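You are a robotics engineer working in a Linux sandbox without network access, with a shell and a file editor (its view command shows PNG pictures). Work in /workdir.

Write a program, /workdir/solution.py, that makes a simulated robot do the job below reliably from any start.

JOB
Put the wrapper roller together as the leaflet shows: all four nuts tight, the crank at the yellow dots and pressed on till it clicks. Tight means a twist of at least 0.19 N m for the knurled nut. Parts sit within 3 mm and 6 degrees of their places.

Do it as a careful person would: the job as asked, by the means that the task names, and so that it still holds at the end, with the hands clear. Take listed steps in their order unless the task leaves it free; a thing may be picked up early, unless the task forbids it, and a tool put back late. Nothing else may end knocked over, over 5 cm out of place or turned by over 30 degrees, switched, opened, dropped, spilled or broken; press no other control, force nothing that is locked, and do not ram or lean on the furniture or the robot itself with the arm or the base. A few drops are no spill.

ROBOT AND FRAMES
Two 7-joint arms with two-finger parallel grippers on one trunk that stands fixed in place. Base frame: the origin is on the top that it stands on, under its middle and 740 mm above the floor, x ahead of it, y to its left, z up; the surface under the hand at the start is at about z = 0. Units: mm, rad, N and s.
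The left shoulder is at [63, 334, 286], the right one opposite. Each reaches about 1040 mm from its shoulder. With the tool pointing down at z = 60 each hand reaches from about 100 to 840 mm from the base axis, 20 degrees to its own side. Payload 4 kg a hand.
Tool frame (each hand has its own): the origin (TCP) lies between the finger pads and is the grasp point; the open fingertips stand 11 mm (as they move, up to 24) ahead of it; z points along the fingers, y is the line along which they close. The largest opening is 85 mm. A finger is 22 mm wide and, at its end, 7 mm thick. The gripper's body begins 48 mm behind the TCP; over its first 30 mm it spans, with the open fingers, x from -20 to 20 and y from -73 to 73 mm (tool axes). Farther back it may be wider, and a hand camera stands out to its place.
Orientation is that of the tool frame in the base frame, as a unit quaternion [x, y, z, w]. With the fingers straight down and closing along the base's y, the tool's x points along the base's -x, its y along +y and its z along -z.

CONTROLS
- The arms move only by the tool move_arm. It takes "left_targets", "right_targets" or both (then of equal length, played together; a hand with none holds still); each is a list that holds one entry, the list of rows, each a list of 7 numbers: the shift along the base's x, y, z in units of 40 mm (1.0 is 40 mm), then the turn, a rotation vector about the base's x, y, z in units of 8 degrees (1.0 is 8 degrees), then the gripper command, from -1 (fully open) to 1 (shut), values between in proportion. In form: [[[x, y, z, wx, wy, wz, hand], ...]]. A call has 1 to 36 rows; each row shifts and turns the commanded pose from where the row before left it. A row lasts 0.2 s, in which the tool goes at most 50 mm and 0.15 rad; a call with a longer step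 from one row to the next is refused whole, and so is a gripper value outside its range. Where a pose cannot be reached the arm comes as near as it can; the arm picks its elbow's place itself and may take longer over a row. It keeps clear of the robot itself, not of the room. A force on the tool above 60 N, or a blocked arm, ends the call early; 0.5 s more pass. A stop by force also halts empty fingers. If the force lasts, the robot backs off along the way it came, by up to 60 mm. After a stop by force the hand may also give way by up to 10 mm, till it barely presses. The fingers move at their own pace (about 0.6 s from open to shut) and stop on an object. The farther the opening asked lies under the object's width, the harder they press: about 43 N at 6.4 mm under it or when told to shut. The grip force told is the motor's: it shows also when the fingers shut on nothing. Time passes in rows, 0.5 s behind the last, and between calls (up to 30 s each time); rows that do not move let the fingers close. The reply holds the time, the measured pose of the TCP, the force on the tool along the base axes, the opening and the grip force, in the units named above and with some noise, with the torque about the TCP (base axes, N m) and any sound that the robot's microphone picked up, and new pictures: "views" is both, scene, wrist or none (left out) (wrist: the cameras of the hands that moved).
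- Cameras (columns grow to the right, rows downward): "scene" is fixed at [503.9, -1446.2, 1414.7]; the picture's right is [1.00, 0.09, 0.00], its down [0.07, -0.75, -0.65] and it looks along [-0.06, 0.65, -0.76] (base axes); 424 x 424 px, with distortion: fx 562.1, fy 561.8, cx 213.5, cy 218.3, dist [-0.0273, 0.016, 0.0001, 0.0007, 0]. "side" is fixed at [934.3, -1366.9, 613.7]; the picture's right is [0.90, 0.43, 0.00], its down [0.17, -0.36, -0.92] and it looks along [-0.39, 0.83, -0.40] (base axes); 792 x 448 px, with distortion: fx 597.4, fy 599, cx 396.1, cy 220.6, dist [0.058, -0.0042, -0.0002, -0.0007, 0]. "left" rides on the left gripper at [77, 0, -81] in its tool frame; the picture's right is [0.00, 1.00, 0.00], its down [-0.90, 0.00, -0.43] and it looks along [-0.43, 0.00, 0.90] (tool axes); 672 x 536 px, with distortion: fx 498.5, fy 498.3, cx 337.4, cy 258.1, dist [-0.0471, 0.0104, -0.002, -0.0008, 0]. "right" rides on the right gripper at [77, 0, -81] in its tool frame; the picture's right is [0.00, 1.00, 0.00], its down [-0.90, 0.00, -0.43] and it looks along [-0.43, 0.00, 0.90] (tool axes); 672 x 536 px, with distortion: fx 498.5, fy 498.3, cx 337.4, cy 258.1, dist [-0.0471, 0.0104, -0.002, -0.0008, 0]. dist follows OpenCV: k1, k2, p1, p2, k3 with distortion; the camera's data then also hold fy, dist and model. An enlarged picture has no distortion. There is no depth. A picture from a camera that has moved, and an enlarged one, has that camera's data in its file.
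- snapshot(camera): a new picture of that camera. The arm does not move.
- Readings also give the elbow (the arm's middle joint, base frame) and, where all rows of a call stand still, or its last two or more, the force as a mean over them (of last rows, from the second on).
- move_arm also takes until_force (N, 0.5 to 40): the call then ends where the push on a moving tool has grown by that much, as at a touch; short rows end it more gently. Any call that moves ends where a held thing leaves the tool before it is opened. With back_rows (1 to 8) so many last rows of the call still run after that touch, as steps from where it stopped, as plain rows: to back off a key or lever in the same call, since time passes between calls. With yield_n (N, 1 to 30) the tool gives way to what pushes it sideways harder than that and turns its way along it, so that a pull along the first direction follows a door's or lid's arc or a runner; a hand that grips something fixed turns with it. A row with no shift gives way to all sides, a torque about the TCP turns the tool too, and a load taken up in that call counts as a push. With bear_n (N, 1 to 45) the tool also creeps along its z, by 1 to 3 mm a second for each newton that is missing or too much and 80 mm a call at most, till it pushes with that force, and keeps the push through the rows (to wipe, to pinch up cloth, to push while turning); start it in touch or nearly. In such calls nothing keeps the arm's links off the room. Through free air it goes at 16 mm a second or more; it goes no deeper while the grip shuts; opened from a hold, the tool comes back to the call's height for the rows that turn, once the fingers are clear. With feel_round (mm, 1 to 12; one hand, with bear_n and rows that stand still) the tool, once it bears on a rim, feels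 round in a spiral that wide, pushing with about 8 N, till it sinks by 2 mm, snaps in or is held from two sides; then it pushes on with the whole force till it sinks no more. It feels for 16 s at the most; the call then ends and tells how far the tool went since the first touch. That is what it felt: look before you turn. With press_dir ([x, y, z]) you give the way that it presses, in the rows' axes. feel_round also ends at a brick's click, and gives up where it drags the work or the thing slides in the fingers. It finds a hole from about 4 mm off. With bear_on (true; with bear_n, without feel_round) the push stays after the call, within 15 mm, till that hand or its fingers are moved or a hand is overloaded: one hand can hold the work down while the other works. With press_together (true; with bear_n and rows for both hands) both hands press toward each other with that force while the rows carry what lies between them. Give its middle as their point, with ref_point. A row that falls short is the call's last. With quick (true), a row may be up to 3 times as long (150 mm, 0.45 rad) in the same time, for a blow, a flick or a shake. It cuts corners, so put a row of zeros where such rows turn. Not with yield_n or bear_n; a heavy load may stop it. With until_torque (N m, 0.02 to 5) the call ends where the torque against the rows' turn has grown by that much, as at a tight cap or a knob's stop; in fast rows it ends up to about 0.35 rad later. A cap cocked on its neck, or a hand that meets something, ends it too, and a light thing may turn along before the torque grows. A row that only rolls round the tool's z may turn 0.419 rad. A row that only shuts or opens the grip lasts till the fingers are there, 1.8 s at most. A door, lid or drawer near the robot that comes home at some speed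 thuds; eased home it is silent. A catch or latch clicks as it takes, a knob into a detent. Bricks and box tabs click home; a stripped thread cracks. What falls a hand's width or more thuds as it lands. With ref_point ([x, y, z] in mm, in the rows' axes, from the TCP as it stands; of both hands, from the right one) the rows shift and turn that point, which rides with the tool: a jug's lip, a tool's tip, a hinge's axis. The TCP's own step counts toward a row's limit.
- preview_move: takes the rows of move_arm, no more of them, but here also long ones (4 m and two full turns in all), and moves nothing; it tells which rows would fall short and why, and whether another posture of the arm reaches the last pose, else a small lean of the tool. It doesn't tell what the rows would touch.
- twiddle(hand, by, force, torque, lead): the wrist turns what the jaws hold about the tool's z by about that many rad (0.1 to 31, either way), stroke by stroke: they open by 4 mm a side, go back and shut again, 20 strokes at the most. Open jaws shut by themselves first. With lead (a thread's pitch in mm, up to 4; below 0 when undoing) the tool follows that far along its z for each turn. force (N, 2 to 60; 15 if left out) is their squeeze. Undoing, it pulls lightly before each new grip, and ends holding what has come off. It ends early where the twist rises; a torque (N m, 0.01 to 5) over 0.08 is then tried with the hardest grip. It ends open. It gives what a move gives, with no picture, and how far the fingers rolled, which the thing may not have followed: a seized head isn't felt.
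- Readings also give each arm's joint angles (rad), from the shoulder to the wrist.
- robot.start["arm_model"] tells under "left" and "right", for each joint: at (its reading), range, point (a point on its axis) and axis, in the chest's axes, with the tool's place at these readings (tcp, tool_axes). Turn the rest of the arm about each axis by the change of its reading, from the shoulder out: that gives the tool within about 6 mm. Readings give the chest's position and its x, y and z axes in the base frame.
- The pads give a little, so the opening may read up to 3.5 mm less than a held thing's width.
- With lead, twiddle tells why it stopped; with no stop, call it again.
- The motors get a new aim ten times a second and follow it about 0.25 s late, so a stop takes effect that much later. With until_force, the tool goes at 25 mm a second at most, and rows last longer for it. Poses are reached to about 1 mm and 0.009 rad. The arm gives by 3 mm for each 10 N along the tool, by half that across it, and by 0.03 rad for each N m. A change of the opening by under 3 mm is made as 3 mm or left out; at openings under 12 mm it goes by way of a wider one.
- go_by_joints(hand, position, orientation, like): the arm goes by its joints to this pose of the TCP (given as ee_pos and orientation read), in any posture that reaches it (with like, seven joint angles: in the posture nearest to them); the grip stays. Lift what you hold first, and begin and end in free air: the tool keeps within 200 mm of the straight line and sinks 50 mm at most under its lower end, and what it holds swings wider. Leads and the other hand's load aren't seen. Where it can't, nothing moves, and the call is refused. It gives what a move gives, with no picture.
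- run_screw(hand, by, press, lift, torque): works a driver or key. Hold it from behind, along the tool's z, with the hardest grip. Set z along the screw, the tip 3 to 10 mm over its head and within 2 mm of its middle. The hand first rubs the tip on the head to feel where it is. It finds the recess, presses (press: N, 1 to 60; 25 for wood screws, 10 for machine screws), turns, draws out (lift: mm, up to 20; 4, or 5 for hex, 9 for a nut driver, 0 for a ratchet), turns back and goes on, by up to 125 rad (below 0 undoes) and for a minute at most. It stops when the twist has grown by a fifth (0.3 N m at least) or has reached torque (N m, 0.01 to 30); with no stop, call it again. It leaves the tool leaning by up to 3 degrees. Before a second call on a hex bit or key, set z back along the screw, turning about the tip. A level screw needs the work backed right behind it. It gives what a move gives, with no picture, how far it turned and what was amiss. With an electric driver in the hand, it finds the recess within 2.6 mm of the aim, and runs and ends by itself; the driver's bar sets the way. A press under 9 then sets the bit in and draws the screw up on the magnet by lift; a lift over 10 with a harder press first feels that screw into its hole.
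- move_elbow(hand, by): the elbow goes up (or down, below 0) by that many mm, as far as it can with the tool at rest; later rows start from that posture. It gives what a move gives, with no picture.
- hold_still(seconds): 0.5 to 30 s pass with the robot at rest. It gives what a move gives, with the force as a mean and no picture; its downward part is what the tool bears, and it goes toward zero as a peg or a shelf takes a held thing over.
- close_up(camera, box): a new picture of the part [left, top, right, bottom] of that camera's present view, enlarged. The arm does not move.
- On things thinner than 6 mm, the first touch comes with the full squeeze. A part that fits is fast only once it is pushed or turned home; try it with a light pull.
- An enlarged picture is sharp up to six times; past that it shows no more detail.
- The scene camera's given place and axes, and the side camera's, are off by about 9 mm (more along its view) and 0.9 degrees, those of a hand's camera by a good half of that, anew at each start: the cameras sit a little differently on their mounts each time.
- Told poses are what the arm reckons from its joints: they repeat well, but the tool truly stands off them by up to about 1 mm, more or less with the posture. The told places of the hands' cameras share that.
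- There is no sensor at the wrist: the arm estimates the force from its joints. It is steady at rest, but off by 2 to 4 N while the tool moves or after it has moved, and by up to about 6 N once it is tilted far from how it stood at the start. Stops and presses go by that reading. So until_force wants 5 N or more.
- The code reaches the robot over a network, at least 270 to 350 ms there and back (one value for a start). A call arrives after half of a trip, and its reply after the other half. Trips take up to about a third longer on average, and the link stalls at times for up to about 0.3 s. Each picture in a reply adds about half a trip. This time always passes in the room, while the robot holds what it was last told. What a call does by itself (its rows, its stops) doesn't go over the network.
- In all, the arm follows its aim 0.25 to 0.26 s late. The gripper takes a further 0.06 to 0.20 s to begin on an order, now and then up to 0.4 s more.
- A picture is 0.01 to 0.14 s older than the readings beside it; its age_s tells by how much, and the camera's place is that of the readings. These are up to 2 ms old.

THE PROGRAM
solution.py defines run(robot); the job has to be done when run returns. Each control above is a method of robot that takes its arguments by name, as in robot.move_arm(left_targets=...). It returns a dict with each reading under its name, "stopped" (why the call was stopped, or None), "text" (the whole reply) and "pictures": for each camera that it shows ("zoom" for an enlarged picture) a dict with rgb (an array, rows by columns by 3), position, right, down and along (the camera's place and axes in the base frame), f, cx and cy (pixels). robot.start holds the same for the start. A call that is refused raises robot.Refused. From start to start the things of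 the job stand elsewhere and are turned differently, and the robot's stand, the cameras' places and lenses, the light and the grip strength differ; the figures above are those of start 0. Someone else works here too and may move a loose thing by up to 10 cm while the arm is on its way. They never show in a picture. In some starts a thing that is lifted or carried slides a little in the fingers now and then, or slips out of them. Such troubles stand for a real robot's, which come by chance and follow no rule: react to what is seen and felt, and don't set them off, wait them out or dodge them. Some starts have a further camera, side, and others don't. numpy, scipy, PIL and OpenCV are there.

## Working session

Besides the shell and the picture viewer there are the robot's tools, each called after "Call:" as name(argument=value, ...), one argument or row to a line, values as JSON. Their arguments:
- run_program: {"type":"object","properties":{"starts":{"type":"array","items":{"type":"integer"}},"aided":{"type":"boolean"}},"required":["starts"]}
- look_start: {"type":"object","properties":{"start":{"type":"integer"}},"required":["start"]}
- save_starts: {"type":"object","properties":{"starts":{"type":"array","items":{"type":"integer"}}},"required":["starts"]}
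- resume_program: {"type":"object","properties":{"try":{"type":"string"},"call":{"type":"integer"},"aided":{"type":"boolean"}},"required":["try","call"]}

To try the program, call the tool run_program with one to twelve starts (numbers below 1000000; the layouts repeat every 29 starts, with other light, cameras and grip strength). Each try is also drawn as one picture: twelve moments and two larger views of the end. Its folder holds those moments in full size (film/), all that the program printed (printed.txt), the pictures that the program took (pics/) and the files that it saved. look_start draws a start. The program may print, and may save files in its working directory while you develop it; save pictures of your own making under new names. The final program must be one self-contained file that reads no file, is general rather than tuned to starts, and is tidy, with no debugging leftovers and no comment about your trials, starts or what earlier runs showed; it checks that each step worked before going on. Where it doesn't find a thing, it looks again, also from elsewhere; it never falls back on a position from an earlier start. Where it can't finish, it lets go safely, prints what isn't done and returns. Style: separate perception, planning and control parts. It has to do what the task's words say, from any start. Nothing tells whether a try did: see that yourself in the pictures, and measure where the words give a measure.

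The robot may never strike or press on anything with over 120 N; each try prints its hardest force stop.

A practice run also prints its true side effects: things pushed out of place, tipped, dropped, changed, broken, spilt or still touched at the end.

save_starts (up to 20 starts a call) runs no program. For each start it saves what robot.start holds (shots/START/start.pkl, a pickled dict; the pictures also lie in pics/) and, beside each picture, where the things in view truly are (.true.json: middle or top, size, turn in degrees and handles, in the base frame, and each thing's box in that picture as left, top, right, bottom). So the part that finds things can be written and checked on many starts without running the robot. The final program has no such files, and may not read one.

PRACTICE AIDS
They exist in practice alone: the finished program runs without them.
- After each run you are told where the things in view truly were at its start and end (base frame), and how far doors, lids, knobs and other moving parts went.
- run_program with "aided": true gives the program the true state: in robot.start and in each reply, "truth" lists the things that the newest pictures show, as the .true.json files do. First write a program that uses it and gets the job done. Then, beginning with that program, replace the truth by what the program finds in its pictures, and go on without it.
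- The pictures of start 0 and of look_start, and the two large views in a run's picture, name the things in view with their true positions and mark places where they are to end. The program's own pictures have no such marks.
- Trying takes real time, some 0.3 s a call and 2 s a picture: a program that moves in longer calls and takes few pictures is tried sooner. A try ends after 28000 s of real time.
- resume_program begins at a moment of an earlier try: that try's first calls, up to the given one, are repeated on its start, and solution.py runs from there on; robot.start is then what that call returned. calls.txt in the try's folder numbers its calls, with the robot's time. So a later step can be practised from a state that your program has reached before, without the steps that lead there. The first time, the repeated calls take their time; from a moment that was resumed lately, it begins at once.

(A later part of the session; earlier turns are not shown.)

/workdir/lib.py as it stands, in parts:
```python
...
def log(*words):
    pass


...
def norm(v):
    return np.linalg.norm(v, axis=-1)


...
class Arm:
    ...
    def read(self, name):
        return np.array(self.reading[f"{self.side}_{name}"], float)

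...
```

```bash
cd /workdir; for s in 1020 1021; do echo == $s; awk '/STEP pressure/{f=1} /STEP.*bar/{f=0} f' runs/050_start$s/log.txt | grep -E "line up|pushed|feel|confirm|stopped|CHAOS|LOST|load" | tail -14 | cut -c1-170; done; echo; echo "all roller pushes:"; for d in runs/048_start* runs/050_start* runs/041_start*; do awk -v d=$d '/^STEP/{st=$2} (st=="pressure"||st=="drive") && /pushed|feel|confirm/{print d, st, $0}' $d/log.txt; done | sed 's/runs\///; s/  */ /g' | grep -E "pressure" | cut -c1-140 | awk '{print}' | head -90
```

```text
== 1020
  load [ 0.36  0.15 -0.07 -0.    0.4   0.03] 0.74 31.7
  line up [  1.36  -1.02 -39.69] [-0.45 -0.34 -0.12]
  load [-0.15  0.   -0.41 -0.   -0.7  -0.01] 0.83 31.7
  line up [-0.4  -0.07 -0.45] [ 0.64  0.39 -0.02]
  load [-0.   -0.   -0.    0.    0.01 -0.01] 0.84 31.7
  line up [-0.09 -0.11  0.03] [0.   0.03 0.24]
   stopped stopped in row 6 (right hand): the force on the tool changed by as much as was asked; the commanded pose now lies on the row's line, as far along as the tool g
  pushed [0.69 0.21 2.17] [-0.11  0.02 -0.09] [ 0.8 -0.9 -2.5] [ 0.25  0.24 -0.02]
   feel None
   stopped stopped in row 4 (right hand): the force on the tool changed by as much as was asked; the commanded pose now lies on the row's line, as far along as the tool g
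  pushed [-3.31  0.91  1.67] [ 0.56 -0.76  0.42] [ 1.5 -0.9 -3.8] [0.24 0.33 0.01]
  confirm 0.77 [-2.25 -1.74 -0.39] 0.52
== 1021
CHAOS pressure roller [504.4, -96.4, 61.1] call 557
   stopped stopped in row 1 (right hand): the held thing left the tool; the commanded pose is now the measured one
LOST the pressure roller slipped out of the fingers
  load [ 0.1  -0.34  2.83  0.02  1.15 -0.04] 0.84 32.0
  line up [ -0.31   0.82 -36.83] [-0.83 -0.67 -0.05]
  load [-0.04  0.03  0.23 -0.    0.03 -0.02] 0.82 32.0
  line up [ 0.25 -0.27 -0.4 ] [-0.02  0.06 -0.09]
   stopped stopped in row 5 (right hand): the force on the tool changed by as much as was asked; the commanded pose now lies on the row's line, as far along as the tool g
  pushed [-0.06  0.68  2.5 ] [0.06 0.04 0.09] [ 0.7 -2.3 -2. ] [-0.15 -0.08 -0.06]
   feel None
   stopped stopped in row 2 (right hand): the force on the tool changed by as much as was asked; the commanded pose now lies on the row's line, as far along as the tool g
  pushed [-3.26  1.58  1.2 ] [ 0.27 -0.05  0.45] [ 5.8 -0.1 -2.2] [ 0.1   0.38 -0.26]
  confirm 0.72 [-1.99 -0.6   0.09] 0.07

all roller pushes:
048_start45 pressure pushed [0.16 0.34 1.58] [-0.31 -0.04 0.04] [2. 1. 0.5] [-0.07 0.35 0.02]
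048_start45 pressure confirm 0.81 [1.3 0.81 0.12] 0.59
048_start47 pressure pushed [ 0.18 -0.16 1.49] [ 0.09 0.17 -0.32] [-0.2 0.4 -3.6] [ 0.1 0.19 -0.11]
048_start47 pressure confirm 0.77 [-0.56 -0.3 -0.64] 0.94
048_start51 pressure pushed [0.4 0.17 1.29] [-0.38 -0.19 0.06] [ 0.8 -0.7 -1.7] [0.12 0.01 0.02]
048_start51 pressure confirm 0.84 [ 0.58 -0.07 0.07] 0.28
048_start52 pressure pushed [-0.02 0.27 1.49] [-0.41 -0.07 0.24] [-0.2 0.2 -4.5] [-0.18 0.02 -0.03]
048_start52 pressure confirm 0.81 [ 0.38 -0.03 -0.28] 0.16
048_start53 pressure pushed [ 0.11 -0.19 1.36] [ 0.02 0.18 -0.04] [-0.9 -1.5 -0.7] [-0.16 -0.33 0.24]
048_start53 pressure confirm 0.82 [-0.45 0.46 0.24] 0.32
048_start54 pressure pushed [0.06 0.59 1.61] [ 0.01 0.17 -0.23] [1.5 0.8 0. ] [ 0.02 0.33 -0.02]
048_start54 pressure confirm 0.73 [-0.18 0.9 -0.29] 0.52
048_start56 pressure pushed [0.03 0.04 1.8 ] [-0.21 0.07 -0.18] [-2. -3.3 -2.9] [ 0.2 -0.27 -0.02]
048_start56 pressure confirm 0.81 [1.32 0.28 0.17] 0.19
048_start57 pressure pushed [-0.19 0.53 1.81] [-0.43 -0.54 -0.04] [ 0.8 0.2 -3.5] [0.11 0.01 0.25]
048_start57 pressure confirm 0.87 [-0.25 0.24 -0.03] 0.47
048_start58 pressure pushed [ 0.43 -0.23 1.59] [-0.18 0.03 -0.11] [ 0.4 -0.1 -2.3] [-0.05 -0.07 0.12]
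048_start58 pressure confirm 0.78 [ 0.41 -0.22 -0.45] 0.49
048_start59 pressure pushed [ 0.18 -0.01 1.5 ] [-0.08 -0.24 0.31] [ 0.6 -0.2 -3. ] [-0.06 0.18 0.14]
048_start59 pressure confirm 0.81 [ 1.22 0.4 -0.49] 0.58
048_start60 pressure pushed [-0.13 0.89 1.64] [ 0.09 -0.1 0.31] [ 1.6 -0.5 -0.2] [0.23 0.37 0.18]
048_start60 pressure confirm 0.75 [-0.14 0.78 -1.44] 1.5
050_start1017 pressure pushed [ 0.08 -0.16 1.34] [-0.25 -0.08 -0.33] [-0.4 -1.1 -1.2] [ 0.1 -0.03 -0.16]
050_start1017 pressure confirm 0.71 [ 0.07 0.29 -0.19] 0.56
050_start1018 pressure pushed [0.16 0.26 1.56] [-0.22 0.03 -0.05] [ 2.2 1.2 -3.2] [-0.18 0.51 -0.05]
050_start1018 pressure confirm 0.83 [ 0.3 -0.04 0.16] 0.97
050_start1019 pressure pushed [ 0.1 -0.37 1.49] [-0.24 0.25 -0.12] [-0.3 -0.4 -3.1] [ 0.08 -0.09 0.04]
050_start1019 pressure confirm 0.73 [0.83 0.52 0.31] 0.44
050_start1020 pressure pushed [0.69 0.21 2.17] [-0.11 0.02 -0.09] [ 0.8 -0.9 -2.5] [ 0.25 0.24 -0.02]
050_start1020 pressure feel None
050_start1020 pressure pushed [-3.31 0.91 1.67] [ 0.56 -0.76 0.42] [ 1.5 -0.9 -3.8] [0.24 0.33 0.01]
050_start1020 pressure confirm 0.77 [-2.25 -1.74 -0.39] 0.52
050_start1021 pressure pushed [-0.06 0.68 2.5 ] [0.06 0.04 0.09] [ 0.7 -2.3 -2. ] [-0.15 -0.08 -0.06]
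050_start1021 pressure feel None
050_start1021 pressure pushed [-3.26 1.58 1.2 ] [ 0.27 -0.05 0.45] [ 5.8 -0.1 -2.2] [ 0.1 0.38 -0.26]
050_start1021 pressure confirm 0.72 [-1.99 -0.6 0.09] 0.07
050_start1022 pressure pushed [ 0.37 -0.1 1.64] [ 0.05 0.09 -0.1 ] [ 0.5 -1.1 -2.1] [ 0.35 0.34 -0.04]
050_start1022 pressure confirm 0.71 [ 0.48 0.28 -0.02] 0.4
050_start1023 pressure pushed [-0.06 0.06 1.96] [-0.13 -0.33 0.27] [-1. -1.2 0.1] [ 0.2 -0.09 0.07]
050_start1023 pressure confirm 0.79 [ 0.59 -0.68 -0.07] 0.52
050_start1024 pressure pushed [ 0.05 -0. 1.77] [-0.17 -0.02 -0.11] [-1.1 1.5 -3. ] [-0.3 -0.22 -0.34]
050_start1024 pressure confirm 0.79 [ 1.13 -0.15 -0. ] 0.69
050_start1026 pressure pushed [0.19 0.35 1.54] [ 0.08 0.14 -0.22] [ 0.6 1.1 -2.8] [-0.31 0.14 0.08]
050_start1026 pressure confirm 0.88 [-0. 0.11 0.36] 0.27
050_start1027 pressure pushed [-0.32 0.21 1.83] [-0.39 -0.24 0.12] [-0.7 -0.8 -4.1] [ 0.05 -0.27 0.11]
050_start1027 pressure confirm 0.79 [0.29 0.55 0.09] 0.23
050_start1028 pressure pushed [ 0.19 -0.32 1.9 ] [-0.12 -0.03 0.12] [-0.1 -0.9 -2.6] [ 0.18 -0.18 0.19]
050_start1028 pressure confirm 0.66 [0.15 0.09 0.01] 0.75
041_start17 pressure pushed [ 0.58 -0.05 1.24] [-0.05 -0.01 -0.13] [ 0. -1.3 -3.6] [0.24 0.23 0.08]
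041_start17 pressure confirm 0.8 [0.64 1.4 0.07] 0.45
041_start29 pressure pushed [ 0.59 -0.05 1.7 ] [-0.03 -0.18 -0.11] [ 0.1 -0.2 -1.3] [ 0.11 -0.05 0.01]
041_start29 pressure confirm 0.75 [ 1.01 1. -0.41] 0.49
041_start30 pressure pushed [0.02 0.01 1.52] [ 0.5 0.2 -0.02] [ 0.5 -0.6 -3.4] [ 0.19 0.2 -0.03]
041_start30 pressure confirm 0.72 [-0.24 0.13 0.26] 0.34
041_start31 pressure pushed [0.32 0.47 1.17] [ 0.19 0.23 -0.02] [-0.3 1.1 -3.3] [-0.29 -0.13 0.04]
041_start31 pressure confirm 0.69 [0.36 0.18 0.04] 0.56
041_start32 pressure pushed [-0.37 0.14 1.2 ] [0.42 0.32 0. ] [ 0.2 0.6 -2.5] [-0.1 0.04 0.12]
041_start32 pressure confirm 0.77 [0.58 0.04 0.32] 0.24
041_start34 pressure pushed [ 0.96 -0.25 1.89] [-0.21 0.07 -0.26] [-1.4 1.7 -2.5] [-0.3 -0.45 0.17]
041_start34 pressure confirm 0.84 [1.2 0.45 0.02] 0.46
041_start36 pressure pushed [0.17 0.18 1.4 ] [ 0.23 -0.14 -0.09] [-1.6 -0.4 -3.7] [ 0.07 -0.07 -0.17]
041_start36 pressure confirm 0.86 [ 0.69 0.4 -1.2 ] 1.15
041_start37 pressure pushed [0.69 0.11 1.25] [ 0.05 -0.09 -0.19] [-0.3 -0.5 -2.9] [-0.04 -0.07 0.18]
041_start37 pressure confirm 0.75 [ 0.55 1.49 -0.29] 0.66
041_start38 pressure pushed [0.74 0.1 1.75] [-0.13 -0.31 0.12] [ 1.5 0.1 -3. ] [-0.02 0.17 0.04]
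041_start38 pressure confirm 0.79 [0.21 0.31 0.15] 0.4
041_start40 pressure pushed [0.71 0.4 1.77] [0.08 0.54 0.31] [-0.6 0.5 -1.7] [-0.2 -0.23 -0.05]
041_start40 pressure confirm 0.83 [-0.14 0.4 -0.12] 0.44
041_start43 pressure pushed [ 0.62 -0.48 2. ] [0.21 0.15 0.27] [ 1.2 0.2 -1.5] [-0.08 0.04 0. ]
041_start43 pressure confirm 0.74 [ 0.15 0.13 -0.9 ] 0.96
041_start48 pressure pushed [ 0.19 -0.36 0.92] [-0.21 -0.47 0.14] [-0.4 2.5 -2.7] [-0.5 0.03 -0.01]
041_start48 pressure confirm 0.73 [ 0.25 -0.16 0.13] 0.77
```

```bash
cd /workdir; cat src/b_models.py
```

```text
# ======================================================================================
# MODELS: the parts, the plate and the robot
# A part's x runs along the rollers and its z up when it is in its place. The plate's
# x points to the yellow dots, and its origin lies on the table under its middle.
# ======================================================================================

PLATE_TOP = 14.0
FRAME_X, ROD_Y, ROD_TOP = 85.0, 30.0, 130.0
PEG_X, PEG_Y, PEG_TOP = 40.0, 55.0, 26.0
DOTS = np.array([(FRAME_X, -62, PLATE_TOP), (FRAME_X, 62, PLATE_TOP)])
FRAME_HEIGHT, SLOT_FLOOR = 88.5, 22.0
BLOCK_HEIGHT, BLOCK_AXIS = 33.0, 25.6
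BAR_HEIGHT, NUT_HEIGHT = 12.0, 14.0
THREAD_LENGTH, THREAD_PITCH = 6.0, 1.0
RAMP_LOW, RAMP_HIGH = 35.0, 58.0
SHAFT_END, HUB_DEPTH, CRANK_THROW = 120.0, 14.0, 44.0
CRADLE_AXIS, CRADLE_PITCH = 29.0, 70.0


def plate_shape():
    rods = [(x, y) for x in (-FRAME_X, FRAME_X) for y in (-ROD_Y, ROD_Y)]
    pegs = [(x, y) for x in (-PEG_X, PEG_X) for y in (-PEG_Y, PEG_Y)]
    return Shape([box((-102.6, 102.6), (-79.6, 79.6), (2, PLATE_TOP))],
                 [((*p, PLATE_TOP), (*p, ROD_TOP - 1), 2.9) for p in rods]
                 + [((*p, PLATE_TOP), (*p, PEG_TOP - 1), 4.1) for p in pegs],
                 [(dot, Z, 8.0) for dot in DOTS] + [((*p, PEG_TOP), Z, 3.0) for p in pegs]
                 + [((*p, ROD_TOP), Z, 1.95) for p in rods], pitch=2.5)


def frame_shape():
    post = prism((-9, 9), [(12.5, 0), (41, 0), (41, FRAME_HEIGHT), (14.5, FRAME_HEIGHT), (12.5, FRAME_HEIGHT - 3)])
    return Shape(mirrored(post, Y) + [box((-9, 9), (-12.5, 12.5), (0, SLOT_FLOOR))],
                 rings=[((0, y, FRAME_HEIGHT), Z, 4.0) for y in (-ROD_Y, ROD_Y)])


def block_shape():
    cheek = prism((-13, 13), [(5.4, 0), (12, 0), (12, BLOCK_HEIGHT), (7.4, BLOCK_HEIGHT), (5.4, BLOCK_HEIGHT - 3)])
    flanges = [f for pair in mirrored(box((9.75, 13), (12, 16.5), (0, BLOCK_HEIGHT)), Y) for f in mirrored(pair, X)]
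    floor = BLOCK_AXIS - 5
    return Shape(mirrored(cheek, Y) + flanges + [box((-13, 13), (-5.4, 5.4), (0, floor))],
                 seams=[((-9.75, y, floor), (9.75, y, floor)) for y in (-12, 12)], pitch=1.2)


def bar_shape():
    return Shape([box((-9, 9), (-41, 41), (0, BAR_HEIGHT))],
                 rings=[((0, y, z), Z, 4.0) for y in (-ROD_Y, ROD_Y) for z in (0, BAR_HEIGHT)])


def nut_shape():
    """A knurled disc on a collar."""
    rims = ((NUT_HEIGHT, 12.5), (NUT_HEIGHT, 4.15), (4, 12.8), (0, 7), (0, 4.15))
    return Shape(cylinders=[((0, 0, 4), (0, 0, NUT_HEIGHT - 0.3), 12.5), ((0, 0, 0), (0, 0, 4), 7)],
                 rings=[((0, 0, z), Z, r) for z, r in rims], pitch=0.8)


def ramp_shape():
    return Shape([prism((-66, 66), [(-20, 0), (20, 0), (20, RAMP_HIGH), (-20, RAMP_LOW)])], pitch=2)


def roller_shape(end):
    """A roller about its axis; its gear is at -x."""
    return Shape(cylinders=[(-69 * X, 69 * X, 16), (-100 * X, (end - 1) * X, 5), (-109 * X, -100 * X, 16.5)],
                 rings=[(x * X, X, r) for x, r in ((-69.3, 16), (69.3, 16), (end, 4), (-100, 16.5), (-109, 16.5))])


def crank_shape():
    """The crank as it hangs, about the mouth of its hub."""
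    low = -CRANK_THROW * Z
    return Shape([box((17, 22), (-9, 9), (-CRANK_THROW, 0))],
                 [(0 * X, 22 * X, 10), (low + 17 * X, low + 22 * X, 10), (low + 24 * X, low + 60.5 * X, 10)],
                 [(0 * X, X, 10), (0 * X, X, 5.5), (22 * X, X, 10), (low + 17 * X, X, 10), (low + 24 * X, X, 10),
                  (low + 60.5 * X, X, 10), (low + 62.5 * X, X, 8)], pitch=1.2)


def cradle_shape():
    """The rollers' cradle, about the table point midway between them."""
    half = CRADLE_PITCH / 2
    walls = [box((79.5, 91), (-half - 24.5, half + 24.5), (8, CRADLE_AXIS - 5))]
    walls += [box((79.5, 91), ys, (CRADLE_AXIS - 5, 32))
              for ys in ((-half - 24.5, -half - 6.2), (6.2 - half, half - 6.2), (half + 6.2, half + 24.5))]
    return Shape([box((-100, 100), (-half - 24.5, half + 24.5), (0, 8))] + [w for p in walls for w in mirrored(p, X)],
                 pitch=2.5)


PLATE, CRADLE = plate_shape(), cradle_shape()
SLAB = Shape(PLATE.pieces[:1], pitch=10)
GEAR = Shape(cylinders=[(-109 * X, -100 * X, 16.5)])
LEAFLET = Shape([prism((-210, 210), [(0, 0), (165, 286), (165, 0)])], pitch=4)
WALL = Shape([box((-900, 900), (165, 300), (0, 900))], pitch=100)
CRADLE_Y, LEAFLET_Y = 165.0, 255.0


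@dataclass
class Pinch:
    """Where a part may be gripped: the jaws close along an axis and reach down past a point by some depth."""
    point: tuple
    axis: np.ndarray
    width: float
    depth: float
    cost: float = 0.0


@dataclass
class Part:
    """A kind of part.

    It is sought by patches of its paint, of about this size and up to spread mm from its mark (or else its
    middle), and is taken as found with these shares of its edges and of its paint. It can be fitted after
    each of its turns. Its tiers are the directions that may be upward as it lies: first as it is laid out,
    then by how often it has to be gripped anew to get there. A round part has a spindle.
    """
    shape: Shape
    paint: str
    patch: float
    spread: float
    proof: tuple
    turns: list
    tiers: list
    pinches: list
    spindle: np.ndarray = None
    mark: np.ndarray = None

    def __post_init__(self):
        self.mark = self.shape.centre if self.mark is None else self.mark
        self.rests = [up for tier in self.tiers for up in tier]
        self.tolerance = min(0.12 * self.shape.radius, 6)
        self.hull = ConvexHull(self.shape.corners - self.shape.skin.mean(0)).equations

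    def topples_to(self, top):
        """The direction that comes to the top when the part is let go on the table with another one there."""
        return -self.hull[np.argmax(self.hull[:, :3] @ top / self.hull[:, 3]), :3]

    def tier(self, up):
        """The tier of the rest that comes nearest to having a direction upward."""
        return int(np.argmax([max(np.dot(tier, up)) for tier in self.tiers]))


def roller_part(end, paint):
    pinches = [Pinch((x, 0, 0), Y, 32, 9, abs(x) / 50) for x in (0, -20, 20)] + [Pinch((0, 0, 0), Y, 32, 0, 4)]
    return Part(roller_shape(end), paint, 12, 16, (0.5, 0), NO_TURN, [[Z]], pinches, X, -104.5 * X)


NO_TURN, HALF_TURN = [np.eye(4)], [np.eye(4), spin(Z, np.pi)]
ALL_SIDES = [[Z], [X, Y, -Y, -X], [-Z]]
RIM = [spin(Z, angle * DEG)[:3, 0] for angle in range(0, 360, 30)]
RAMP_SLOPE = unit([0, RAMP_LOW - RAMP_HIGH, 40])
PARTS = {
    "frame": Part(frame_shape(), "red", 36, 30, (0.65, 0.3), HALF_TURN, ALL_SIDES,
                  [Pinch((0, y, z), axis, width, 15, cost) for y in (-26.75, 26.75) for z, axis, width, cost in
                   ((72, X, 18, 0), (72, Y, 28.5, 0.6), (16, X, 18, 1), (50, Y, 28.5, 1.2))]
                  + [Pinch((0, 0, SLOT_FLOOR / 2), Z, SLOT_FLOOR, 7, 1.2)]),
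    "block": Part(block_shape(), "brass", 16, 14, (0.55, 0.15), HALF_TURN, ALL_SIDES,
                  [Pinch((0, 0, BLOCK_HEIGHT / 2), axis, width, 1.5, cost)
                   for axis, width, cost in ((X, 26, 0), (Y, 33, 1), (Z, BLOCK_HEIGHT, 1.5))]),
    "bar": Part(bar_shape(), "black", 18, 35, (0.66, 0.15),
                HALF_TURN + [pose(BAR_HEIGHT * Z, np.pi * Y) @ turn for turn in HALF_TURN], [[Z, -Z], [X, -X]],
                [Pinch((0, y, 6), X, 18, 4) for y in (-30, 0, 30)]
                + [Pinch((0, y, 6), Z, BAR_HEIGHT, -2.5, abs(y) / 50) for y in (-25, 0, 25)]),
    "nut": Part(nut_shape(), "hole", 4.5, 7, (0.64, 0.02), [spin(Z, a * DEG) for a in range(0, 360, 30)],
                [[Z], RIM, [-Z]],
                [Pinch((0, 0, 9), spin(Z, a * DEG)[:3, 0], 25, 7) for a in range(0, 180, 15)]
                + [Pinch((0, 0, 9), Y, 25, 2, 0.5)], Z, 9 * Z),
    "ramp": Part(ramp_shape(), "wood", 44, 50, (0.72, 0.6), NO_TURN, [[Z], [X, -X], [Y, -Y, -RAMP_SLOPE]],
                 [Pinch((x, 0, RAMP_LOW), Y, 40, 7, abs(x) / 50) for x in (0, -20, 20)]
                 + [Pinch((x, y, z), axis, width, 0, 1.5 + abs(x) / 100) for x in (0, -25, 25, -45, 45)
                    for y, z, axis, width in ((0, 18, Y, 40), (16, 27.5, Z, 55), (0, RAMP_HIGH / 2, Z, RAMP_HIGH))]),
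    "drive roller": roller_part(SHAFT_END, "brass"),
    "pressure roller": roller_part(100, "blue"),
    "crank": Part(crank_shape(), "black", 18, 16, (0.58, 0.25), [spin(X, -np.pi / 2), spin(X, np.pi / 2)], [[Y, -Y]],
                  [Pinch((35, 0, -CRANK_THROW), Z, 20, 8), Pinch((50, 0, -CRANK_THROW), Y, 20, 8),
                   Pinch((50, 0, -CRANK_THROW), Z, 20, 8, 1.5)],
                  mark=np.array([42, 0, -CRANK_THROW])),
}


@dataclass(eq=False)
class Step:
    """One part going to its seat on the plate.

    It comes from one way, and meets its guides (earlier steps, or else the plate) at entry mm from
    where it is let go; that is its seat, shifted by the release.
    """
    name: str
    kind: str
    seat: np.ndarray
    entry: float
    guides: tuple = ()
    way: tuple = (0, 0, 1)
    release: np.ndarray = field(default_factory=pose)


def leaflet_steps():
    """The steps in the leaflet's order."""
    ends = {"plain": -FRAME_X, "dotted": FRAME_X}
    frame_top = PLATE_TOP + FRAME_HEIGHT
    bar_top = frame_top + BAR_HEIGHT
    steps = [Step(f"{end} frame", "frame", pose((x, 0, PLATE_TOP)), ROD_TOP - PLATE_TOP) for end, x in ends.items()]
    for level, roller, z in (("lower", "drive roller", PLATE_TOP + SLOT_FLOOR),
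                             ("upper", "pressure roller", PLATE_TOP + SLOT_FLOOR + BLOCK_HEIGHT)):
        blocks = [Step(f"{level} {end} block", "block", pose((x, 0, z)), frame_top - z, (f"{end} frame",))
                  for end, x in ends.items()]
        steps += blocks + [Step(roller, roller, pose((0, 0, z + BLOCK_AXIS)), BLOCK_HEIGHT - BLOCK_AXIS + 16.5,
                                tuple(block.name for block in blocks))]
    steps += [Step(f"{end} bar", "bar", pose((x, 0, frame_top)), ROD_TOP - frame_top) for end, x in ends.items()]
    steps += [Step(f"{end} {side} nut", "nut", pose((x, y, bar_top)), ROD_TOP - bar_top - THREAD_LENGTH,
                   release=pose(THREAD_LENGTH * Z))
              for end, x in ends.items() for side, y in (("front", -ROD_Y), ("back", ROD_Y))]
    steps += [Step(f"{side} ramp", "ramp", pose((0, y, PLATE_TOP)) @ spin(Z, turn), 7,
                   release=pose((0, 0, 8), 10 * DEG * X))
              for side, y, turn in (("front", -PEG_Y, 0), ("back", PEG_Y, np.pi))]
    hub = pose((SHAFT_END - HUB_DEPTH, 0, PLATE_TOP + SLOT_FLOOR + BLOCK_AXIS))
    return steps + [Step("crank", "crank", hub, HUB_DEPTH + 2, ("drive roller",), (1, 0, 0))]


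STEPS = leaflet_steps()

TOOL_DOWN = pose(turn=np.diag([-1.0, 1, -1]))
FULL_OPENING = 85.0
OPEN_PADS = Shape([pad for ys in ((42.5, 43.9), (44.15, 49.5))
                   for pad in mirrored(box((-10.3, 11.7), ys, (-26.9, 10.6)), Y)], pitch=0.7)


def tip_reach(opening):
    """How far the fingertips stand ahead of the TCP."""
    return np.sqrt(57.5 ** 2 - (opening / 2 - 5.7) ** 2) - 33.0


@functools.cache
def finger_shape(opening):
    """The fingers and their linkages in the tool frame, at an opening in whole mm."""
    face, tip = opening / 2, tip_reach(opening)
    knuckle = 62 + 11 * np.sqrt(opening / FULL_OPENING)
    finger = [box((-11, 11), (face, face + 7.5), (tip - 38, tip)),
              box((-11, 11), (face + 7.5, face + 13.5), (tip - 40, tip - 5)),
              prism((-19.5, 19.5), [(face + 1.5, tip - 41), (face + 13, tip - 39), (20, -80), (7, -78)]),
              prism((-13.5, 13.5), [(face + 13, tip - 38), (face + 28, tip - 44), (face + 32, tip - 51),
                                    (knuckle, -73), (knuckle, -92), (30, -92)])]
    return Shape([piece for part in finger for piece in mirrored(part, Y)], pitch=12)


@functools.cache
def hand_shape(opening):
    """The whole gripper with its camera and the wrist."""
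    body = [box((-20, 20), (-22, 22), (-80, -50)), box((-26, 26), (-44, 44), (-120, -75)),
            box((35, 97), (-14, 14), (-125, -76)), box((-60, -35), (-16, 16), (-122, -78)),
            box((25, 74), (-49, 49), (-170, -132))]
    return Shape(finger_shape(opening).pieces + body, [(-92 * Z, -145 * Z, 39), (-145 * Z, -355 * Z, 48)], pitch=12)


def stand_shape(shoulders):
    """The robot's fixed parts: the post in its middle, the arms' columns and the room about their shoulders."""
    return Shape([box((-108, 70), (-30, 30), (80, 122))],
                 [((0, 0, 0), (0, 0, 85), 53), ((-4, 0, 110), (-200, 0, 820), 23)]
                 + [((x, y, 0), (x, y, z), 50) for x, y, z in shoulders]
                 + [((x, y, z - 30), (x, y, z + 200), 75) for x, y, z in shoulders], pitch=12)
```

```bash
cd /workdir; cat > t42.py <<'E'
import glob,re,collections,numpy as np
R=collections.defaultdict(list)
for d in sorted(glob.glob('runs/04[158]_start*')+glob.glob('runs/050_start*')+glob.glob('runs/033_start*')):
    st=None; L=open(d+'/log.txt').read().split('\n')
    for i,l in enumerate(L):
        if l.startswith('STEP'): st=l.split(' call')[0].split()[-1] if 'roller' not in l else l.split()[1]
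        if l.strip().startswith('pushed'):
            v=np.array(re.findall(r'\[([^\]]*)\]',l)[0].split(),float)
            felt=any('feel' in x for x in L[max(0,i-3):i]); nxt=any('feel' in x for x in L[i+1:i+2])
            R[st].append((v,felt,nxt,d))
for k,v in R.items():
    a=np.array([x[0] for x in v if not x[1]]); z=a[:,2]
    print(k,len(a),'left pct',np.percentile(z,[0,10,50,90,97,100]).round(1),'lateral',np.percentile(np.linalg.norm(a[:,:2],axis=1),[50,90,100]).round(1))
    for i,x in enumerate(v):
        if x[1] and k!='crank': print('     felt',x[3][5:],v[i-1][0],'->',x[0])
E
python3 t42.py | cut -c1-140
```

```text
frame 117 left pct [-5.000e-01 -1.000e-01  5.000e-01  1.009e+02  1.013e+02  1.161e+02] lateral [0.4 0.9 1.4]
     felt 033_start14 [ -0.97   0.8  116.13] -> [-0.07 -1.1   0.43]
     felt 033_start18 [  0.29   0.26 100.67] -> [0.49 0.26 0.17]
     felt 033_start22 [ -0.36   0.19 100.96] -> [-1.16 -0.41  0.26]
     felt 033_start23 [  0.68   0.38 100.66] -> [-0.32 -0.72 -0.04]
     felt 033_start23 [  0.35  -0.26 100.88] -> [-1.55 -0.76 -0.42]
     felt 033_start27 [-6.30e-01 -7.00e-02  1.01e+02] -> [-0.13 -0.57  0.2 ]
     felt 041_start17 [  0.69   0.66 100.82] -> [-0.61  0.06  0.02]
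     felt 041_start30 [  0.15  -0.23 101.84] -> [-1.25  0.57  0.94]
     felt 041_start31 [  0.66  -0.5  100.43] -> [ 0.76  0.7  -0.37]
     felt 041_start32 [  0.54  -0.3  100.7 ] -> [-0.86  0.1   0.5 ]
     felt 041_start34 [  0.26   0.82 100.96] -> [-0.04 -1.08  0.16]
     felt 041_start36 [ 1.1000e-01 -9.0000e-02  1.0044e+02] -> [-0.69 -1.69 -0.36]
     felt 041_start37 [ -0.14  -0.16 100.14] -> [-0.54 -0.36 -0.26]
     felt 041_start48 [6.000e-02 1.030e+00 1.005e+02] -> [-1.34  0.03  0.1 ]
     felt 045_start1005 [ -0.26   0.16 100.83] -> [-1.96 -0.34  0.03]
     felt 045_start1006 [  0.89   0.46 101.21] -> [1.19 0.26 0.81]
     felt 045_start1007 [2.4000e-01 7.0000e-02 1.0087e+02] -> [0.14 0.07 0.27]
     felt 045_start1008 [  0.52   0.25 101.28] -> [-0.98 -0.55  0.68]
     felt 045_start1008 [ 0.4  -0.45  8.14] -> [-0.4   0.35  7.74]
     felt 045_start1010 [  0.48   0.   100.66] -> [-0.82 -1.7   0.16]
     felt 045_start1011 [  0.27  -0.   100.73] -> [ 0.57 -0.3   0.03]
     felt 045_start1012 [ -0.16  -0.   101.27] -> [-1.66 -1.    0.47]
     felt 045_start1016 [  0.28  -0.14 100.93] -> [-0.72 -0.44 -0.17]
     felt 048_start47 [ 9.0000e-02 -4.9000e-01  1.0049e+02] -> [-1.11 -0.69 -0.21]
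     felt 048_start52 [ -0.53   0.45 101.08] -> [0.37 0.25 0.28]
     felt 048_start53 [-3.0000e-02  1.7000e-01  1.0085e+02] -> [-0.73  0.07  0.05]
     felt 048_start54 [-9.0000e-02  3.2000e-01  1.0078e+02] -> [-1.49 -0.28  0.08]
     felt 048_start55 [  0.28   0.59 100.72] -> [-0.42 -0.61  0.32]
     felt 048_start56 [  0.51  -0.29 100.99] -> [-0.99 -0.79  0.49]
     felt 048_start59 [  0.67  -0.14 100.62] -> [-0.03 -1.24  0.12]
     felt 048_start60 [  0.62   0.17 100.37] -> [-0.38 -1.43 -0.33]
     felt 050_start1018 [  0.32  -0.84 100.83] -> [ 0.42 -0.54  0.33]
     felt 050_start1018 [  0.12  -0.75 100.18] -> [0.02 0.15 0.28]
     felt 050_start1020 [ -0.37   0.18 100.3 ] -> [ 0.53 -0.22  0.2 ]
     felt 050_start1021 [-6.0000e-02 -8.0000e-02  1.0089e+02] -> [-0.56 -0.68 -0.21]
     felt 050_start1022 [  0.24   0.23 100.5 ] -> [ 0.54 -0.57 -0.1 ]
     felt 050_start1022 [ -0.14   0.4  101.52] -> [-1.34 -0.7   0.72]
     felt 050_start1023 [  0.17  -0.11 100.81] -> [-1.13 -0.91  0.41]
     felt 050_start1026 [  0.33   0.16 100.24] -> [-0.87 -0.04  0.84]
     felt 050_start1028 [  0.34  -0.   100.82] -> [0.44 0.1  0.22]
block 227 left pct [-1.1 -0.2  0.4  1.   1.3  8.6] lateral [0.4 0.8 1.1]
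     felt 033_start14 [ 0.34 -0.24  3.49] -> [ 2.14 -1.24  3.49]
     felt 041_start48 [ 0.04 -0.25  3.22] -> [-1.46 -1.25  3.42]
     felt 041_start48 [0.3  0.16 3.16] -> [0.   2.16 2.96]
     felt 045_start1015 [ 0.55 -0.11  8.58] -> [-1.95 -0.81 -0.32]
drive 57 left pct [-2.   0.6  1.5  2.   2.4 22.1] lateral [0.5 0.8 1. ]
     felt 033_start12 [-0.19  0.02  2.02] -> [-0.09  1.62  1.12]
     felt 033_start26 [0.27 0.05 2.1 ] -> [ 0.87 -1.15  1.4 ]
     felt 045_start1005 [0.08 0.01 2.09] -> [-3.42  0.81  0.89]
     felt 045_start1015 [0.06 0.33 2.35] -> [-2.34  2.43  1.55]
     felt 048_start51 [ 0.13 -0.37  2.05] -> [-2.77 -0.07  1.05]
     felt 048_start56 [ 0.49 -0.59  2.38] -> [-1.91 -0.69  1.58]
     felt 050_start1018 [ 0.95  0.15 22.12] -> [-2.75  2.25  0.52]
pressure 54 left pct [-0.9  1.2  1.6  2.   2.3 16.4] lateral [0.4 0.7 1. ]
     felt 033_start26 [-0.07  0.65  2.16] -> [-1.77  1.05  1.56]
     felt 045_start1015 [ 0.06 -0.38 16.41] -> [-0.64  1.52  0.81]
     felt 050_start1020 [0.69 0.21 2.17] -> [-3.31  0.91  1.67]
     felt 050_start1021 [-0.06  0.68  2.5 ] -> [-3.26  1.58  1.2 ]
bar 106 left pct [-1.2 -0.5  0.1 12.  23.2 27. ] lateral [0.5 0.8 1.2]
     felt 033_start14 [ 0.39 -0.09 12.22] -> [ 0.39 -0.59  0.22]
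     felt 033_start15 [ 0.09  0.63 12.39] -> [-0.61 -0.67 -0.01]
     felt 033_start15 [ 0.14 -0.63 12.87] -> [-0.46  1.17  0.67]
     felt 033_start23 [ 0.72 -0.27 11.81] -> [-1.18  0.43 -0.29]
     felt 033_start27 [-0.56  0.34 11.14] -> [-0.36 -2.16 -1.06]
     felt 041_start29 [ 0.19  0.07 12.02] -> [-1.41 -0.83 -0.08]
     felt 041_start31 [ 0.71 -0.06 12.09] -> [ 0.61 -1.36 -0.01]
     felt 041_start32 [ 0.58 -0.25 12.  ] -> [ 0.88 -0.05  0.1 ]
     felt 041_start36 [-0.62 -0.37 11.86] -> [-2.22 -0.97 -0.54]
     felt 041_start37 [ 0.61  0.1  11.49] -> [-1.19  0.2  -0.71]
     felt 041_start38 [ 0.22 -0.44 10.86] -> [-0.38 -0.14 -1.04]
     felt 041_start43 [-0.44  0.36 11.67] -> [ 0.86 -0.84 -0.23]
     felt 045_start1006 [ 0.06  0.08 11.68] -> [ 0.16 -1.12  0.08]
     felt 045_start1007 [ 0.57  0.78 25.74] -> [-2.53 -1.22 -1.66]
     felt 045_start1011 [ 0.05 -0.04 11.38] -> [-2.05 -0.14 -1.02]
     felt 045_start1012 [ 0.27 -0.44 11.44] -> [-1.63 -1.14 -0.56]
     felt 045_start1016 [ 0.31 -0.12 12.09] -> [-0.59 -1.92 -0.01]
     felt 045_start1016 [ 0.54 -0.49 10.42] -> [-0.86 -0.49 -0.38]
     felt 048_start45 [ 0.97  0.62 27.04] -> [ 0.17 -0.18 -0.06]
     felt 048_start47 [ 0.43  0.39 12.01] -> [-0.97 -0.91  0.21]
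     felt 048_start52 [ 0.05  0.42 11.08] -> [0.55 1.02 0.08]
     felt 048_start53 [ 0.08  0.5  11.89] -> [-0.82  1.5  -0.21]
     felt 048_start59 [-0.82  0.05 12.53] -> [0.18 0.45 0.03]
     felt 050_start1019 [ 0.23 -0.38 11.41] -> [-2.27 -0.68 -1.19]
     felt 050_start1022 [-1.000e-02  2.500e-01  2.613e+01] -> [-1.01  0.45 11.23]
     felt 050_start1022 [-1.01  0.45 11.23] -> [-0.81  0.05 -0.87]
     felt 050_start1024 [-0.03  0.03 11.76] -> [-0.43 -1.37 -0.14]
     felt 050_start1027 [-0.09  0.39 25.08] -> [-1.79 -1.91 -2.12]
     felt 050_start1028 [-0.07  0.36 11.62] -> [-0.47 -0.34 -0.58]
nut 199 left pct [-2.6 -1.1 -0.5  0.4  7.   8.6] lateral [0.8 1.2 1.8]
     felt 033_start12 [ 0.5  -0.27  7.01] -> [ 0.3  -0.87 -1.29]
     felt 033_start15 [0.2  0.34 8.57] -> [-0.8   0.34  0.77]
     felt 041_start43 [-0.82 -0.63  6.27] -> [-1.32 -0.43 -1.03]
     felt 045_start1006 [-0.09 -0.1   7.32] -> [-0.39 -0.3  -1.48]
     felt 045_start1015 [-0.77  0.55  7.08] -> [-1.37  1.05 -1.02]
     felt 045_start1016 [ 0.07 -0.33  7.25] -> [-0.93 -0.73 -1.75]
     felt 048_start54 [0.24 0.28 8.03] -> [-1.86 -1.12 -1.37]
     felt 050_start1019 [0.28 0.04 8.21] -> [-0.22  0.94 -0.49]
ramp 94 left pct [-3.4 -3.3 -2.7 -2.2 -1.9 -1.7] lateral [0.5 0.9 1.5]
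crank 47 left pct [-0.2 -0.1  0.4  0.7  1.   1.4] lateral [ 2.3  2.9 10.5]
```

```bash
cd /workdir; cat > t43.py <<'E'
import glob,re,collections,numpy as np
np.set_printoptions(precision=1,suppress=True)
R=collections.defaultdict(list)
for d in sorted(glob.glob('runs/04[158]_start*')+glob.glob('runs/050_start*')):
    st=None; L=open(d+'/log.txt').read().split('\n')
    for i,l in enumerate(L):
        if l.startswith('STEP'): st=l.split(' call')[0].split()[-1] if 'roller' not in l else l.split()[1]
        if l.strip().startswith('confirm'):
            v=np.array(re.findall(r'\[([^\]]*)\]',l)[0].split(),float)
            again=any('confirm' in x for x in L[max(0,i-3):i])
            R[st].append((v,float(l.split()[1]),float(l.split()[-1]),again,d))
for k,v in R.items():
    a=np.array([x[0] for x in v if not x[3]]); n=np.linalg.norm(a,axis=1)
    print(k,len(a),'mean',a.mean(0),'sd',a.std(0),'norm',np.percentile(n,[50,90,97,100]),'support',np.percentile([x[1] for x in v],[0,5,50])*100,'tilt',np.percentile([x[2] for x in v],[50,95,100]),'again',sum(x[3] for x in v))
    for x in v:
        if np.linalg.norm(x[0])>2.2 or x[3]: print('      ',x[4][5:],x[0],x[1],x[2],x[3])
E
python3 t43.py | cut -c1-200; sed -n '/^def joint_fit/,/^def /p' src/*.py; sed -n '/^def misplacement/,/^def /p' src/*.py
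```

```text
frame 92 mean [ 0.1 -0.9 -1.1] sd [0.5 0.8 0.6] norm [1.5 2.6 3.6 3.7] support [65.  68.5 81.5] tilt [0.3 2.1 2.2] again 0
       041_start29 [ 0.1  2.  -1.4] 0.86 0.56 False
       041_start31 [ 1.1 -1.4 -3.2] 0.69 2.09 False
       045_start1005 [-0.3 -1.8 -1.6] 0.81 0.19 False
       045_start1007 [ 0.7 -1.1 -1.9] 0.72 1.63 False
       045_start1010 [ 0.2 -2.5 -2.3] 0.65 2.19 False
       045_start1012 [-0.2 -2.5 -1.4] 0.76 0.09 False
       045_start1012 [ 0.5 -1.6 -2.1] 0.68 1.66 False
       045_start1013 [-0.3 -2.6 -2.5] 0.67 2.06 False
       048_start51 [ 0.4 -1.7 -1.7] 0.76 1.81 False
       048_start56 [ 0.5 -2.4 -2.5] 0.73 2.22 False
       050_start1017 [ 0.4 -2.  -2.6] 0.68 2.23 False
       050_start1023 [ 0.2 -2.2 -2.3] 0.76 1.72 False
       050_start1025 [-0.1 -2.6 -2.5] 0.73 2.19 False
       050_start1026 [ 0.2 -1.6 -1.7] 0.71 1.89 False
       050_start1028 [ 0.6 -2.5 -2.6] 0.69 1.68 False
block 176 mean [ 0.3  0.3 -0.1] sd [0.9 0.7 0.6] norm [1.1 1.9 2.7 4.2] support [25. 32. 76.] tilt [1.1 5.2 7.5] again 73
       041_start17 [1.3 0.6 0. ] 0.79 2.03 True
       041_start17 [1.5 1.4 0.9] 0.54 5.8 False
       041_start17 [ 1.7 -0.9 -1.4] 0.59 6.62 True
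       041_start17 [-0.3  0.7 -1. ] 0.5 1.46 True
       041_start29 [0.2 1.1 0.5] 0.84 0.73 True
       041_start29 [3.4 1.1 0.4] 0.51 7.49 False
       041_start29 [1.2 0.2 0.2] 0.78 1.0 True
       041_start30 [ 0.4  0.7 -0.8] 0.75 1.92 True
       041_start30 [ 0.8 -1.5 -0.8] 0.86 2.0 True
       041_start31 [ 1.1  0.4 -1.1] 0.65 3.37 True
       041_start31 [ 2.1 -0.1 -0.6] 0.68 5.51 True
       041_start31 [ 0.2 -0.5 -2.2] 0.73 1.5 True
       041_start32 [ 0.7  0.3 -0.2] 0.86 0.76 True
       041_start32 [ 0.9  0.4 -0.2] 0.81 0.38 True
       041_start34 [ 0.3  1.2 -0.9] 0.89 1.05 True
       041_start34 [-0.3 -0.3 -0.8] 0.89 1.0 True
       041_start37 [-0.2  0.9 -0.5] 0.7 0.84 True
       041_start37 [ 0.2  0.5 -0.2] 0.86 0.91 True
       041_start38 [-2.   1.1 -0.1] 0.32 4.61 False
       041_start38 [-0.9  0.7 -1.1] 0.86 0.71 True
       041_start38 [ 0.1  0.9 -0.5] 0.87 1.46 True
       041_start40 [ 0.3 -0.  -0.9] 0.9 0.72 True
       041_start43 [ 0.3 -0.2 -0.2] 0.86 1.63 True
       041_start43 [ 0.6 -0.7  0.1] 0.91 0.97 True
       041_start48 [-0.6 -0.2 -1. ] 0.89 1.28 True
       041_start48 [-0.2 -2.  -1.4] 0.88 1.5 True
       041_start48 [-1.6  2.7  1.4] 0.76 4.12 False
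       045_start1005 [-0.3 -0.2 -0.6] 0.87 1.48 True
       045_start1005 [ 0.4  0.6 -0.6] 0.85 1.6 True
       045_start1006 [-0.1  0.6 -0.9] 0.85 1.07 True
       045_start1006 [-0.7 -0.5 -0.7] 0.83 0.67 True
       045_start1007 [ 2.1  1.1 -0.2] 0.38 6.53 False
       045_start1007 [ 1.2  0.9 -0.4] 0.84 1.57 True
       045_start1007 [ 0.8  0.7 -0.2] 0.86 0.58 True
       045_start1008 [0.3 0.9 0.6] 0.88 1.17 True
       045_start1008 [0.9 0.8 0.7] 0.81 1.49 True
       045_start1009 [ 0.7 -0.9 -1.5] 0.84 1.0 True
       045_start1009 [-0.9  0.2 -0.5] 0.85 1.29 True
       045_start1010 [-0.   0.5  0.4] 0.82 1.28 True
       045_start1010 [ 0.4 -0.7 -0.7] 0.81 1.33 True
       045_start1011 [ 3.1  0.7 -0.3] 0.53 6.2 False
       045_start1011 [ 2.8  0.3 -0.8] 0.74 4.92 True
       045_start1012 [ 0.2 -1.1  0.2] 0.83 0.68 True
       045_start1012 [ 0.   0.3 -0.9] 0.86 1.63 True
       045_start1015 [ 0.1  0.8 -1.3] 0.84 1.83 True
       048_start47 [ 0.  -0.1 -0. ] 0.8 0.43 True
       048_start51 [-0.5  0.2 -0.9] 0.87 0.46 True
       048_start51 [ 0.3  0.  -0.9] 0.86 1.25 True
       048_start52 [-0.3  1.   0.1] 0.72 1.71 True
       048_start52 [-0.2  1.2  0.1] 0.76 1.84 True
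       048_start53 [-0.5 -0.6 -1.6] 0.85 1.56 True
       048_start53 [ 1.5 -2.2  1.9] 0.33 0.46 False
       048_start53 [ 1.  0. -1.] 0.89 0.92 True
       048_start54 [-0.   1.  -0.1] 0.82 1.31 True
       048_start56 [0.9 1.2 0.2] 0.84 0.74 True
       048_start56 [0.3 0.6 0.2] 0.83 1.1 True
       048_start57 [ 2.8  0.5 -0.2] 0.48 5.74 False
       048_start57 [ 1.8 -0.5  1.4] 0.5 1.36 True
       048_start57 [-0.8 -0.3 -1.5] 0.84 1.99 True
       048_start58 [-1.1  2.3  3.4] 0.5 5.49 False
       048_start58 [ 0.7 -0.1 -1.1] 0.82 0.95 True
       048_start58 [-0.2 -0.4 -0.9] 0.82 0.78 True
       048_start59 [2.2 0.9 0.6] 0.37 5.02 False
       048_start59 [ 2.   0.7 -0. ] 0.79 3.6 True
       048_start59 [ 0.6  0.6 -0.6] 0.84 1.13 True
       050_start1017 [ 1.  -0.1 -0.6] 0.85 1.73 True
       050_start1017 [ 1.   0.1 -0.3] 0.87 1.75 True
       050_start1018 [0.6 0.2 0.2] 0.89 0.64 True
       050_start1018 [-1.   0.1  0. ] 0.91 0.63 True
       050_start1019 [-0.6 -0.1 -1. ] 0.9 2.0 True
       050_start1020 [ 0.6  0.8 -0.9] 0.85 1.15 True
       050_start1021 [-0.5  0.8 -0.2] 0.81 1.6 True
       050_start1021 [ 0.6  0.8 -0. ] 0.84 1.43 True
       050_start1022 [ 0.1 -0.2  0.1] 0.86 1.57 True
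       050_start1022 [ 0.6 -0.2 -0.2] 0.84 1.84 True
       050_start1023 [ 1.  -0.5 -1. ] 0.83 1.44 True
       050_start1024 [-0.7  0.6 -0.9] 0.9 0.57 True
       050_start1024 [-0.1 -0.5 -0.6] 0.88 1.39 True
       050_start1025 [ 0.5 -0.7 -1.3] 0.81 1.7 True
       050_start1026 [ 0.7  0.4 -0.5] 0.89 0.94 True
       050_start1026 [ 0.6 -0.2 -0.6] 0.78 2.58 True
       050_start1027 [1.8 0.3 0.4] 0.76 4.66 True
       050_start1028 [ 0.2 -0.1 -0.2] 0.87 0.66 True
drive 45 mean [ 0.2  0.3 -1.7] sd [1.1 0.6 0.7] norm [2.1 3.  3.5 3.7] support [67.  68.4 78. ] tilt [1.6 2.3 2.7] again 0
       041_start29 [ 2.2  0.4 -2.4] 0.71 2.12 False
       041_start34 [ 0.5  0.7 -2.3] 0.83 2.17 False
       041_start48 [ 1.7  0.  -1.8] 0.72 1.71 False
       045_start1005 [-2.5 -1.5 -2.1] 0.8 1.95 False
       045_start1006 [ 1.9 -0.4 -2.1] 0.77 2.28 False
       045_start1007 [ 1.7  0.1 -1.9] 0.8 1.9 False
       045_start1008 [ 0.7  1.3 -1.9] 0.83 1.71 False
       045_start1015 [-3.5 -0.1 -1. ] 0.87 1.37 False
       045_start1016 [ 0.4 -0.5 -2.9] 0.75 2.36 False
       048_start51 [-1.9 -1.4 -2.2] 0.87 1.91 False
       048_start52 [ 2.1  0.2 -1.3] 0.81 0.98 False
       048_start53 [-0.7  0.  -2.6] 0.77 2.33 False
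       048_start54 [-0.5  0.9 -2.4] 0.81 2.31 False
       048_start57 [-0.7  1.3 -2.6] 0.76 1.8 False
       048_start59 [ 1.4  0.9 -2.4] 0.81 1.93 False
       050_start1020 [ 0.8  0.9 -2.1] 0.76 2.02 False
       050_start1021 [ 0.4  1.2 -1.8] 0.85 1.43 False
       050_start1022 [ 0.9  0.5 -2.5] 0.78 1.97 False
       050_start1023 [ 1.4 -0.1 -2.1] 0.8 1.99 False
       050_start1024 [-0.1 -0.4 -2.8] 0.84 2.72 False
       050_start1027 [ 1.9  1.1 -1.7] 0.92 1.65 False
       050_start1028 [ 0.8  0.2 -2.5] 0.77 1.93 False
pressure 42 mean [ 0.2  0.2 -0.1] sd [0.7 0.6 0.4] norm [0.8 1.5 2.  2.9] support [66.  70.  77.5] tilt [0.5 1.1 1.5] again 0
       050_start1020 [-2.2 -1.7 -0.4] 0.77 0.52 False
bar 84 mean [ 0.1  0.  -0.3] sd [0.6 0.4 0.5] norm [0.8 1.4 1.8 2. ] support [63.  71.2 80. ] tilt [0.6 1.5 2. ] again 0
nut 159 mean [-0.1  0.  -0.3] sd [0.5 0.5 0.6] norm [0.9 1.5 1.8 2.3] support [60. 69. 84.] tilt [1.3 5.3 7.8] again 11
       041_start36 [-0.4 -0.7 -0.7] 0.87 1.79 True
       041_start36 [-0.2 -0.2 -0.3] 0.91 1.59 True
       041_start37 [ 0.  -0.4 -0.3] 0.85 0.57 True
       045_start1006 [-0.2 -0.1 -0.8] 0.85 2.53 True
       045_start1015 [1.2 1.1 1.6] 0.71 0.9 False
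       048_start45 [-0.4  0.1 -1. ] 0.86 2.68 True
       048_start54 [ 0.4 -0.3 -0.1] 0.83 3.52 True
       048_start59 [ 0.2  0.3 -0.5] 0.86 5.24 True
       048_start59 [ 0.2  0.3 -0.9] 0.86 2.33 True
       048_start60 [-0.4 -0.3 -0.6] 0.85 4.71 True
       050_start1017 [-0.4 -0.1  0.5] 0.83 2.47 True
       050_start1027 [-0.5 -0.7  1. ] 0.82 2.5 True
ramp 74 mean [ 0.2 -0.2  0.4] sd [0.6 0.6 0.6] norm [0.7 1.8 2.3 2.7] support [62. 70. 91.] tilt [0.4 0.8 1.5] again 0
       041_start30 [1.7 0.1 1.6] 0.72 0.66 False
       045_start1011 [ 2.2 -0.9  1. ] 0.85 0.61 False
       045_start1012 [ 1.  -0.4  2.5] 0.62 1.48 False
crank 37 mean [0.3 0.4 0.5] sd [0.7 0.5 0.5] norm [1.1 1.7 1.9 2.3] support [63.  67.8 76. ] tilt [0.4 0.8 1.4] again 0
       041_start31 [-1.6 -0.2 -1.6] 0.68 0.73 False
def joint_fit(views, guess, known, reach, level=False):
    """A body fitted to several views, freely or on its level: (support, body)."""
    leeway = ON_TABLE if level else np.r_[[reach] * 3, [reach / guess.shape.radius] * 3]
    body = refine(views, guess, leeway, reach, known, rounds=8)
    sights = np.array([view.sight(body, known) for view in views])
    supports = np.array([view.support(body, known) for view in views])
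    return float(sights @ supports / max(sights.sum(), 0.5 * len(views))), body


def paint_points(views, kind, grey, known, centre, count):
def misplacement(body, seat):
    """How far a part is from a seat, as the shift of its middle and the tilt (or turn) that matters."""
    part = PARTS[body.kind]
    shift = body.centre - place(seat, part.shape.centre)
    if part.spindle is not None:
        return shift, np.arccos(np.clip(body.pose[:3, :3] @ part.spindle @ seat[:3, :3] @ part.spindle, -1, 1))
    if body.kind == "crank":
        return (body.pose - seat)[:3, 3], np.arccos(np.clip(body.pose[:3, 0] @ seat[:3, 0], -1, 1))
    return shift, min(norm(rotation_between(body.pose, seat @ turn)) for turn in part.turns)


def hanging_crank(view, seat, blockers):
```

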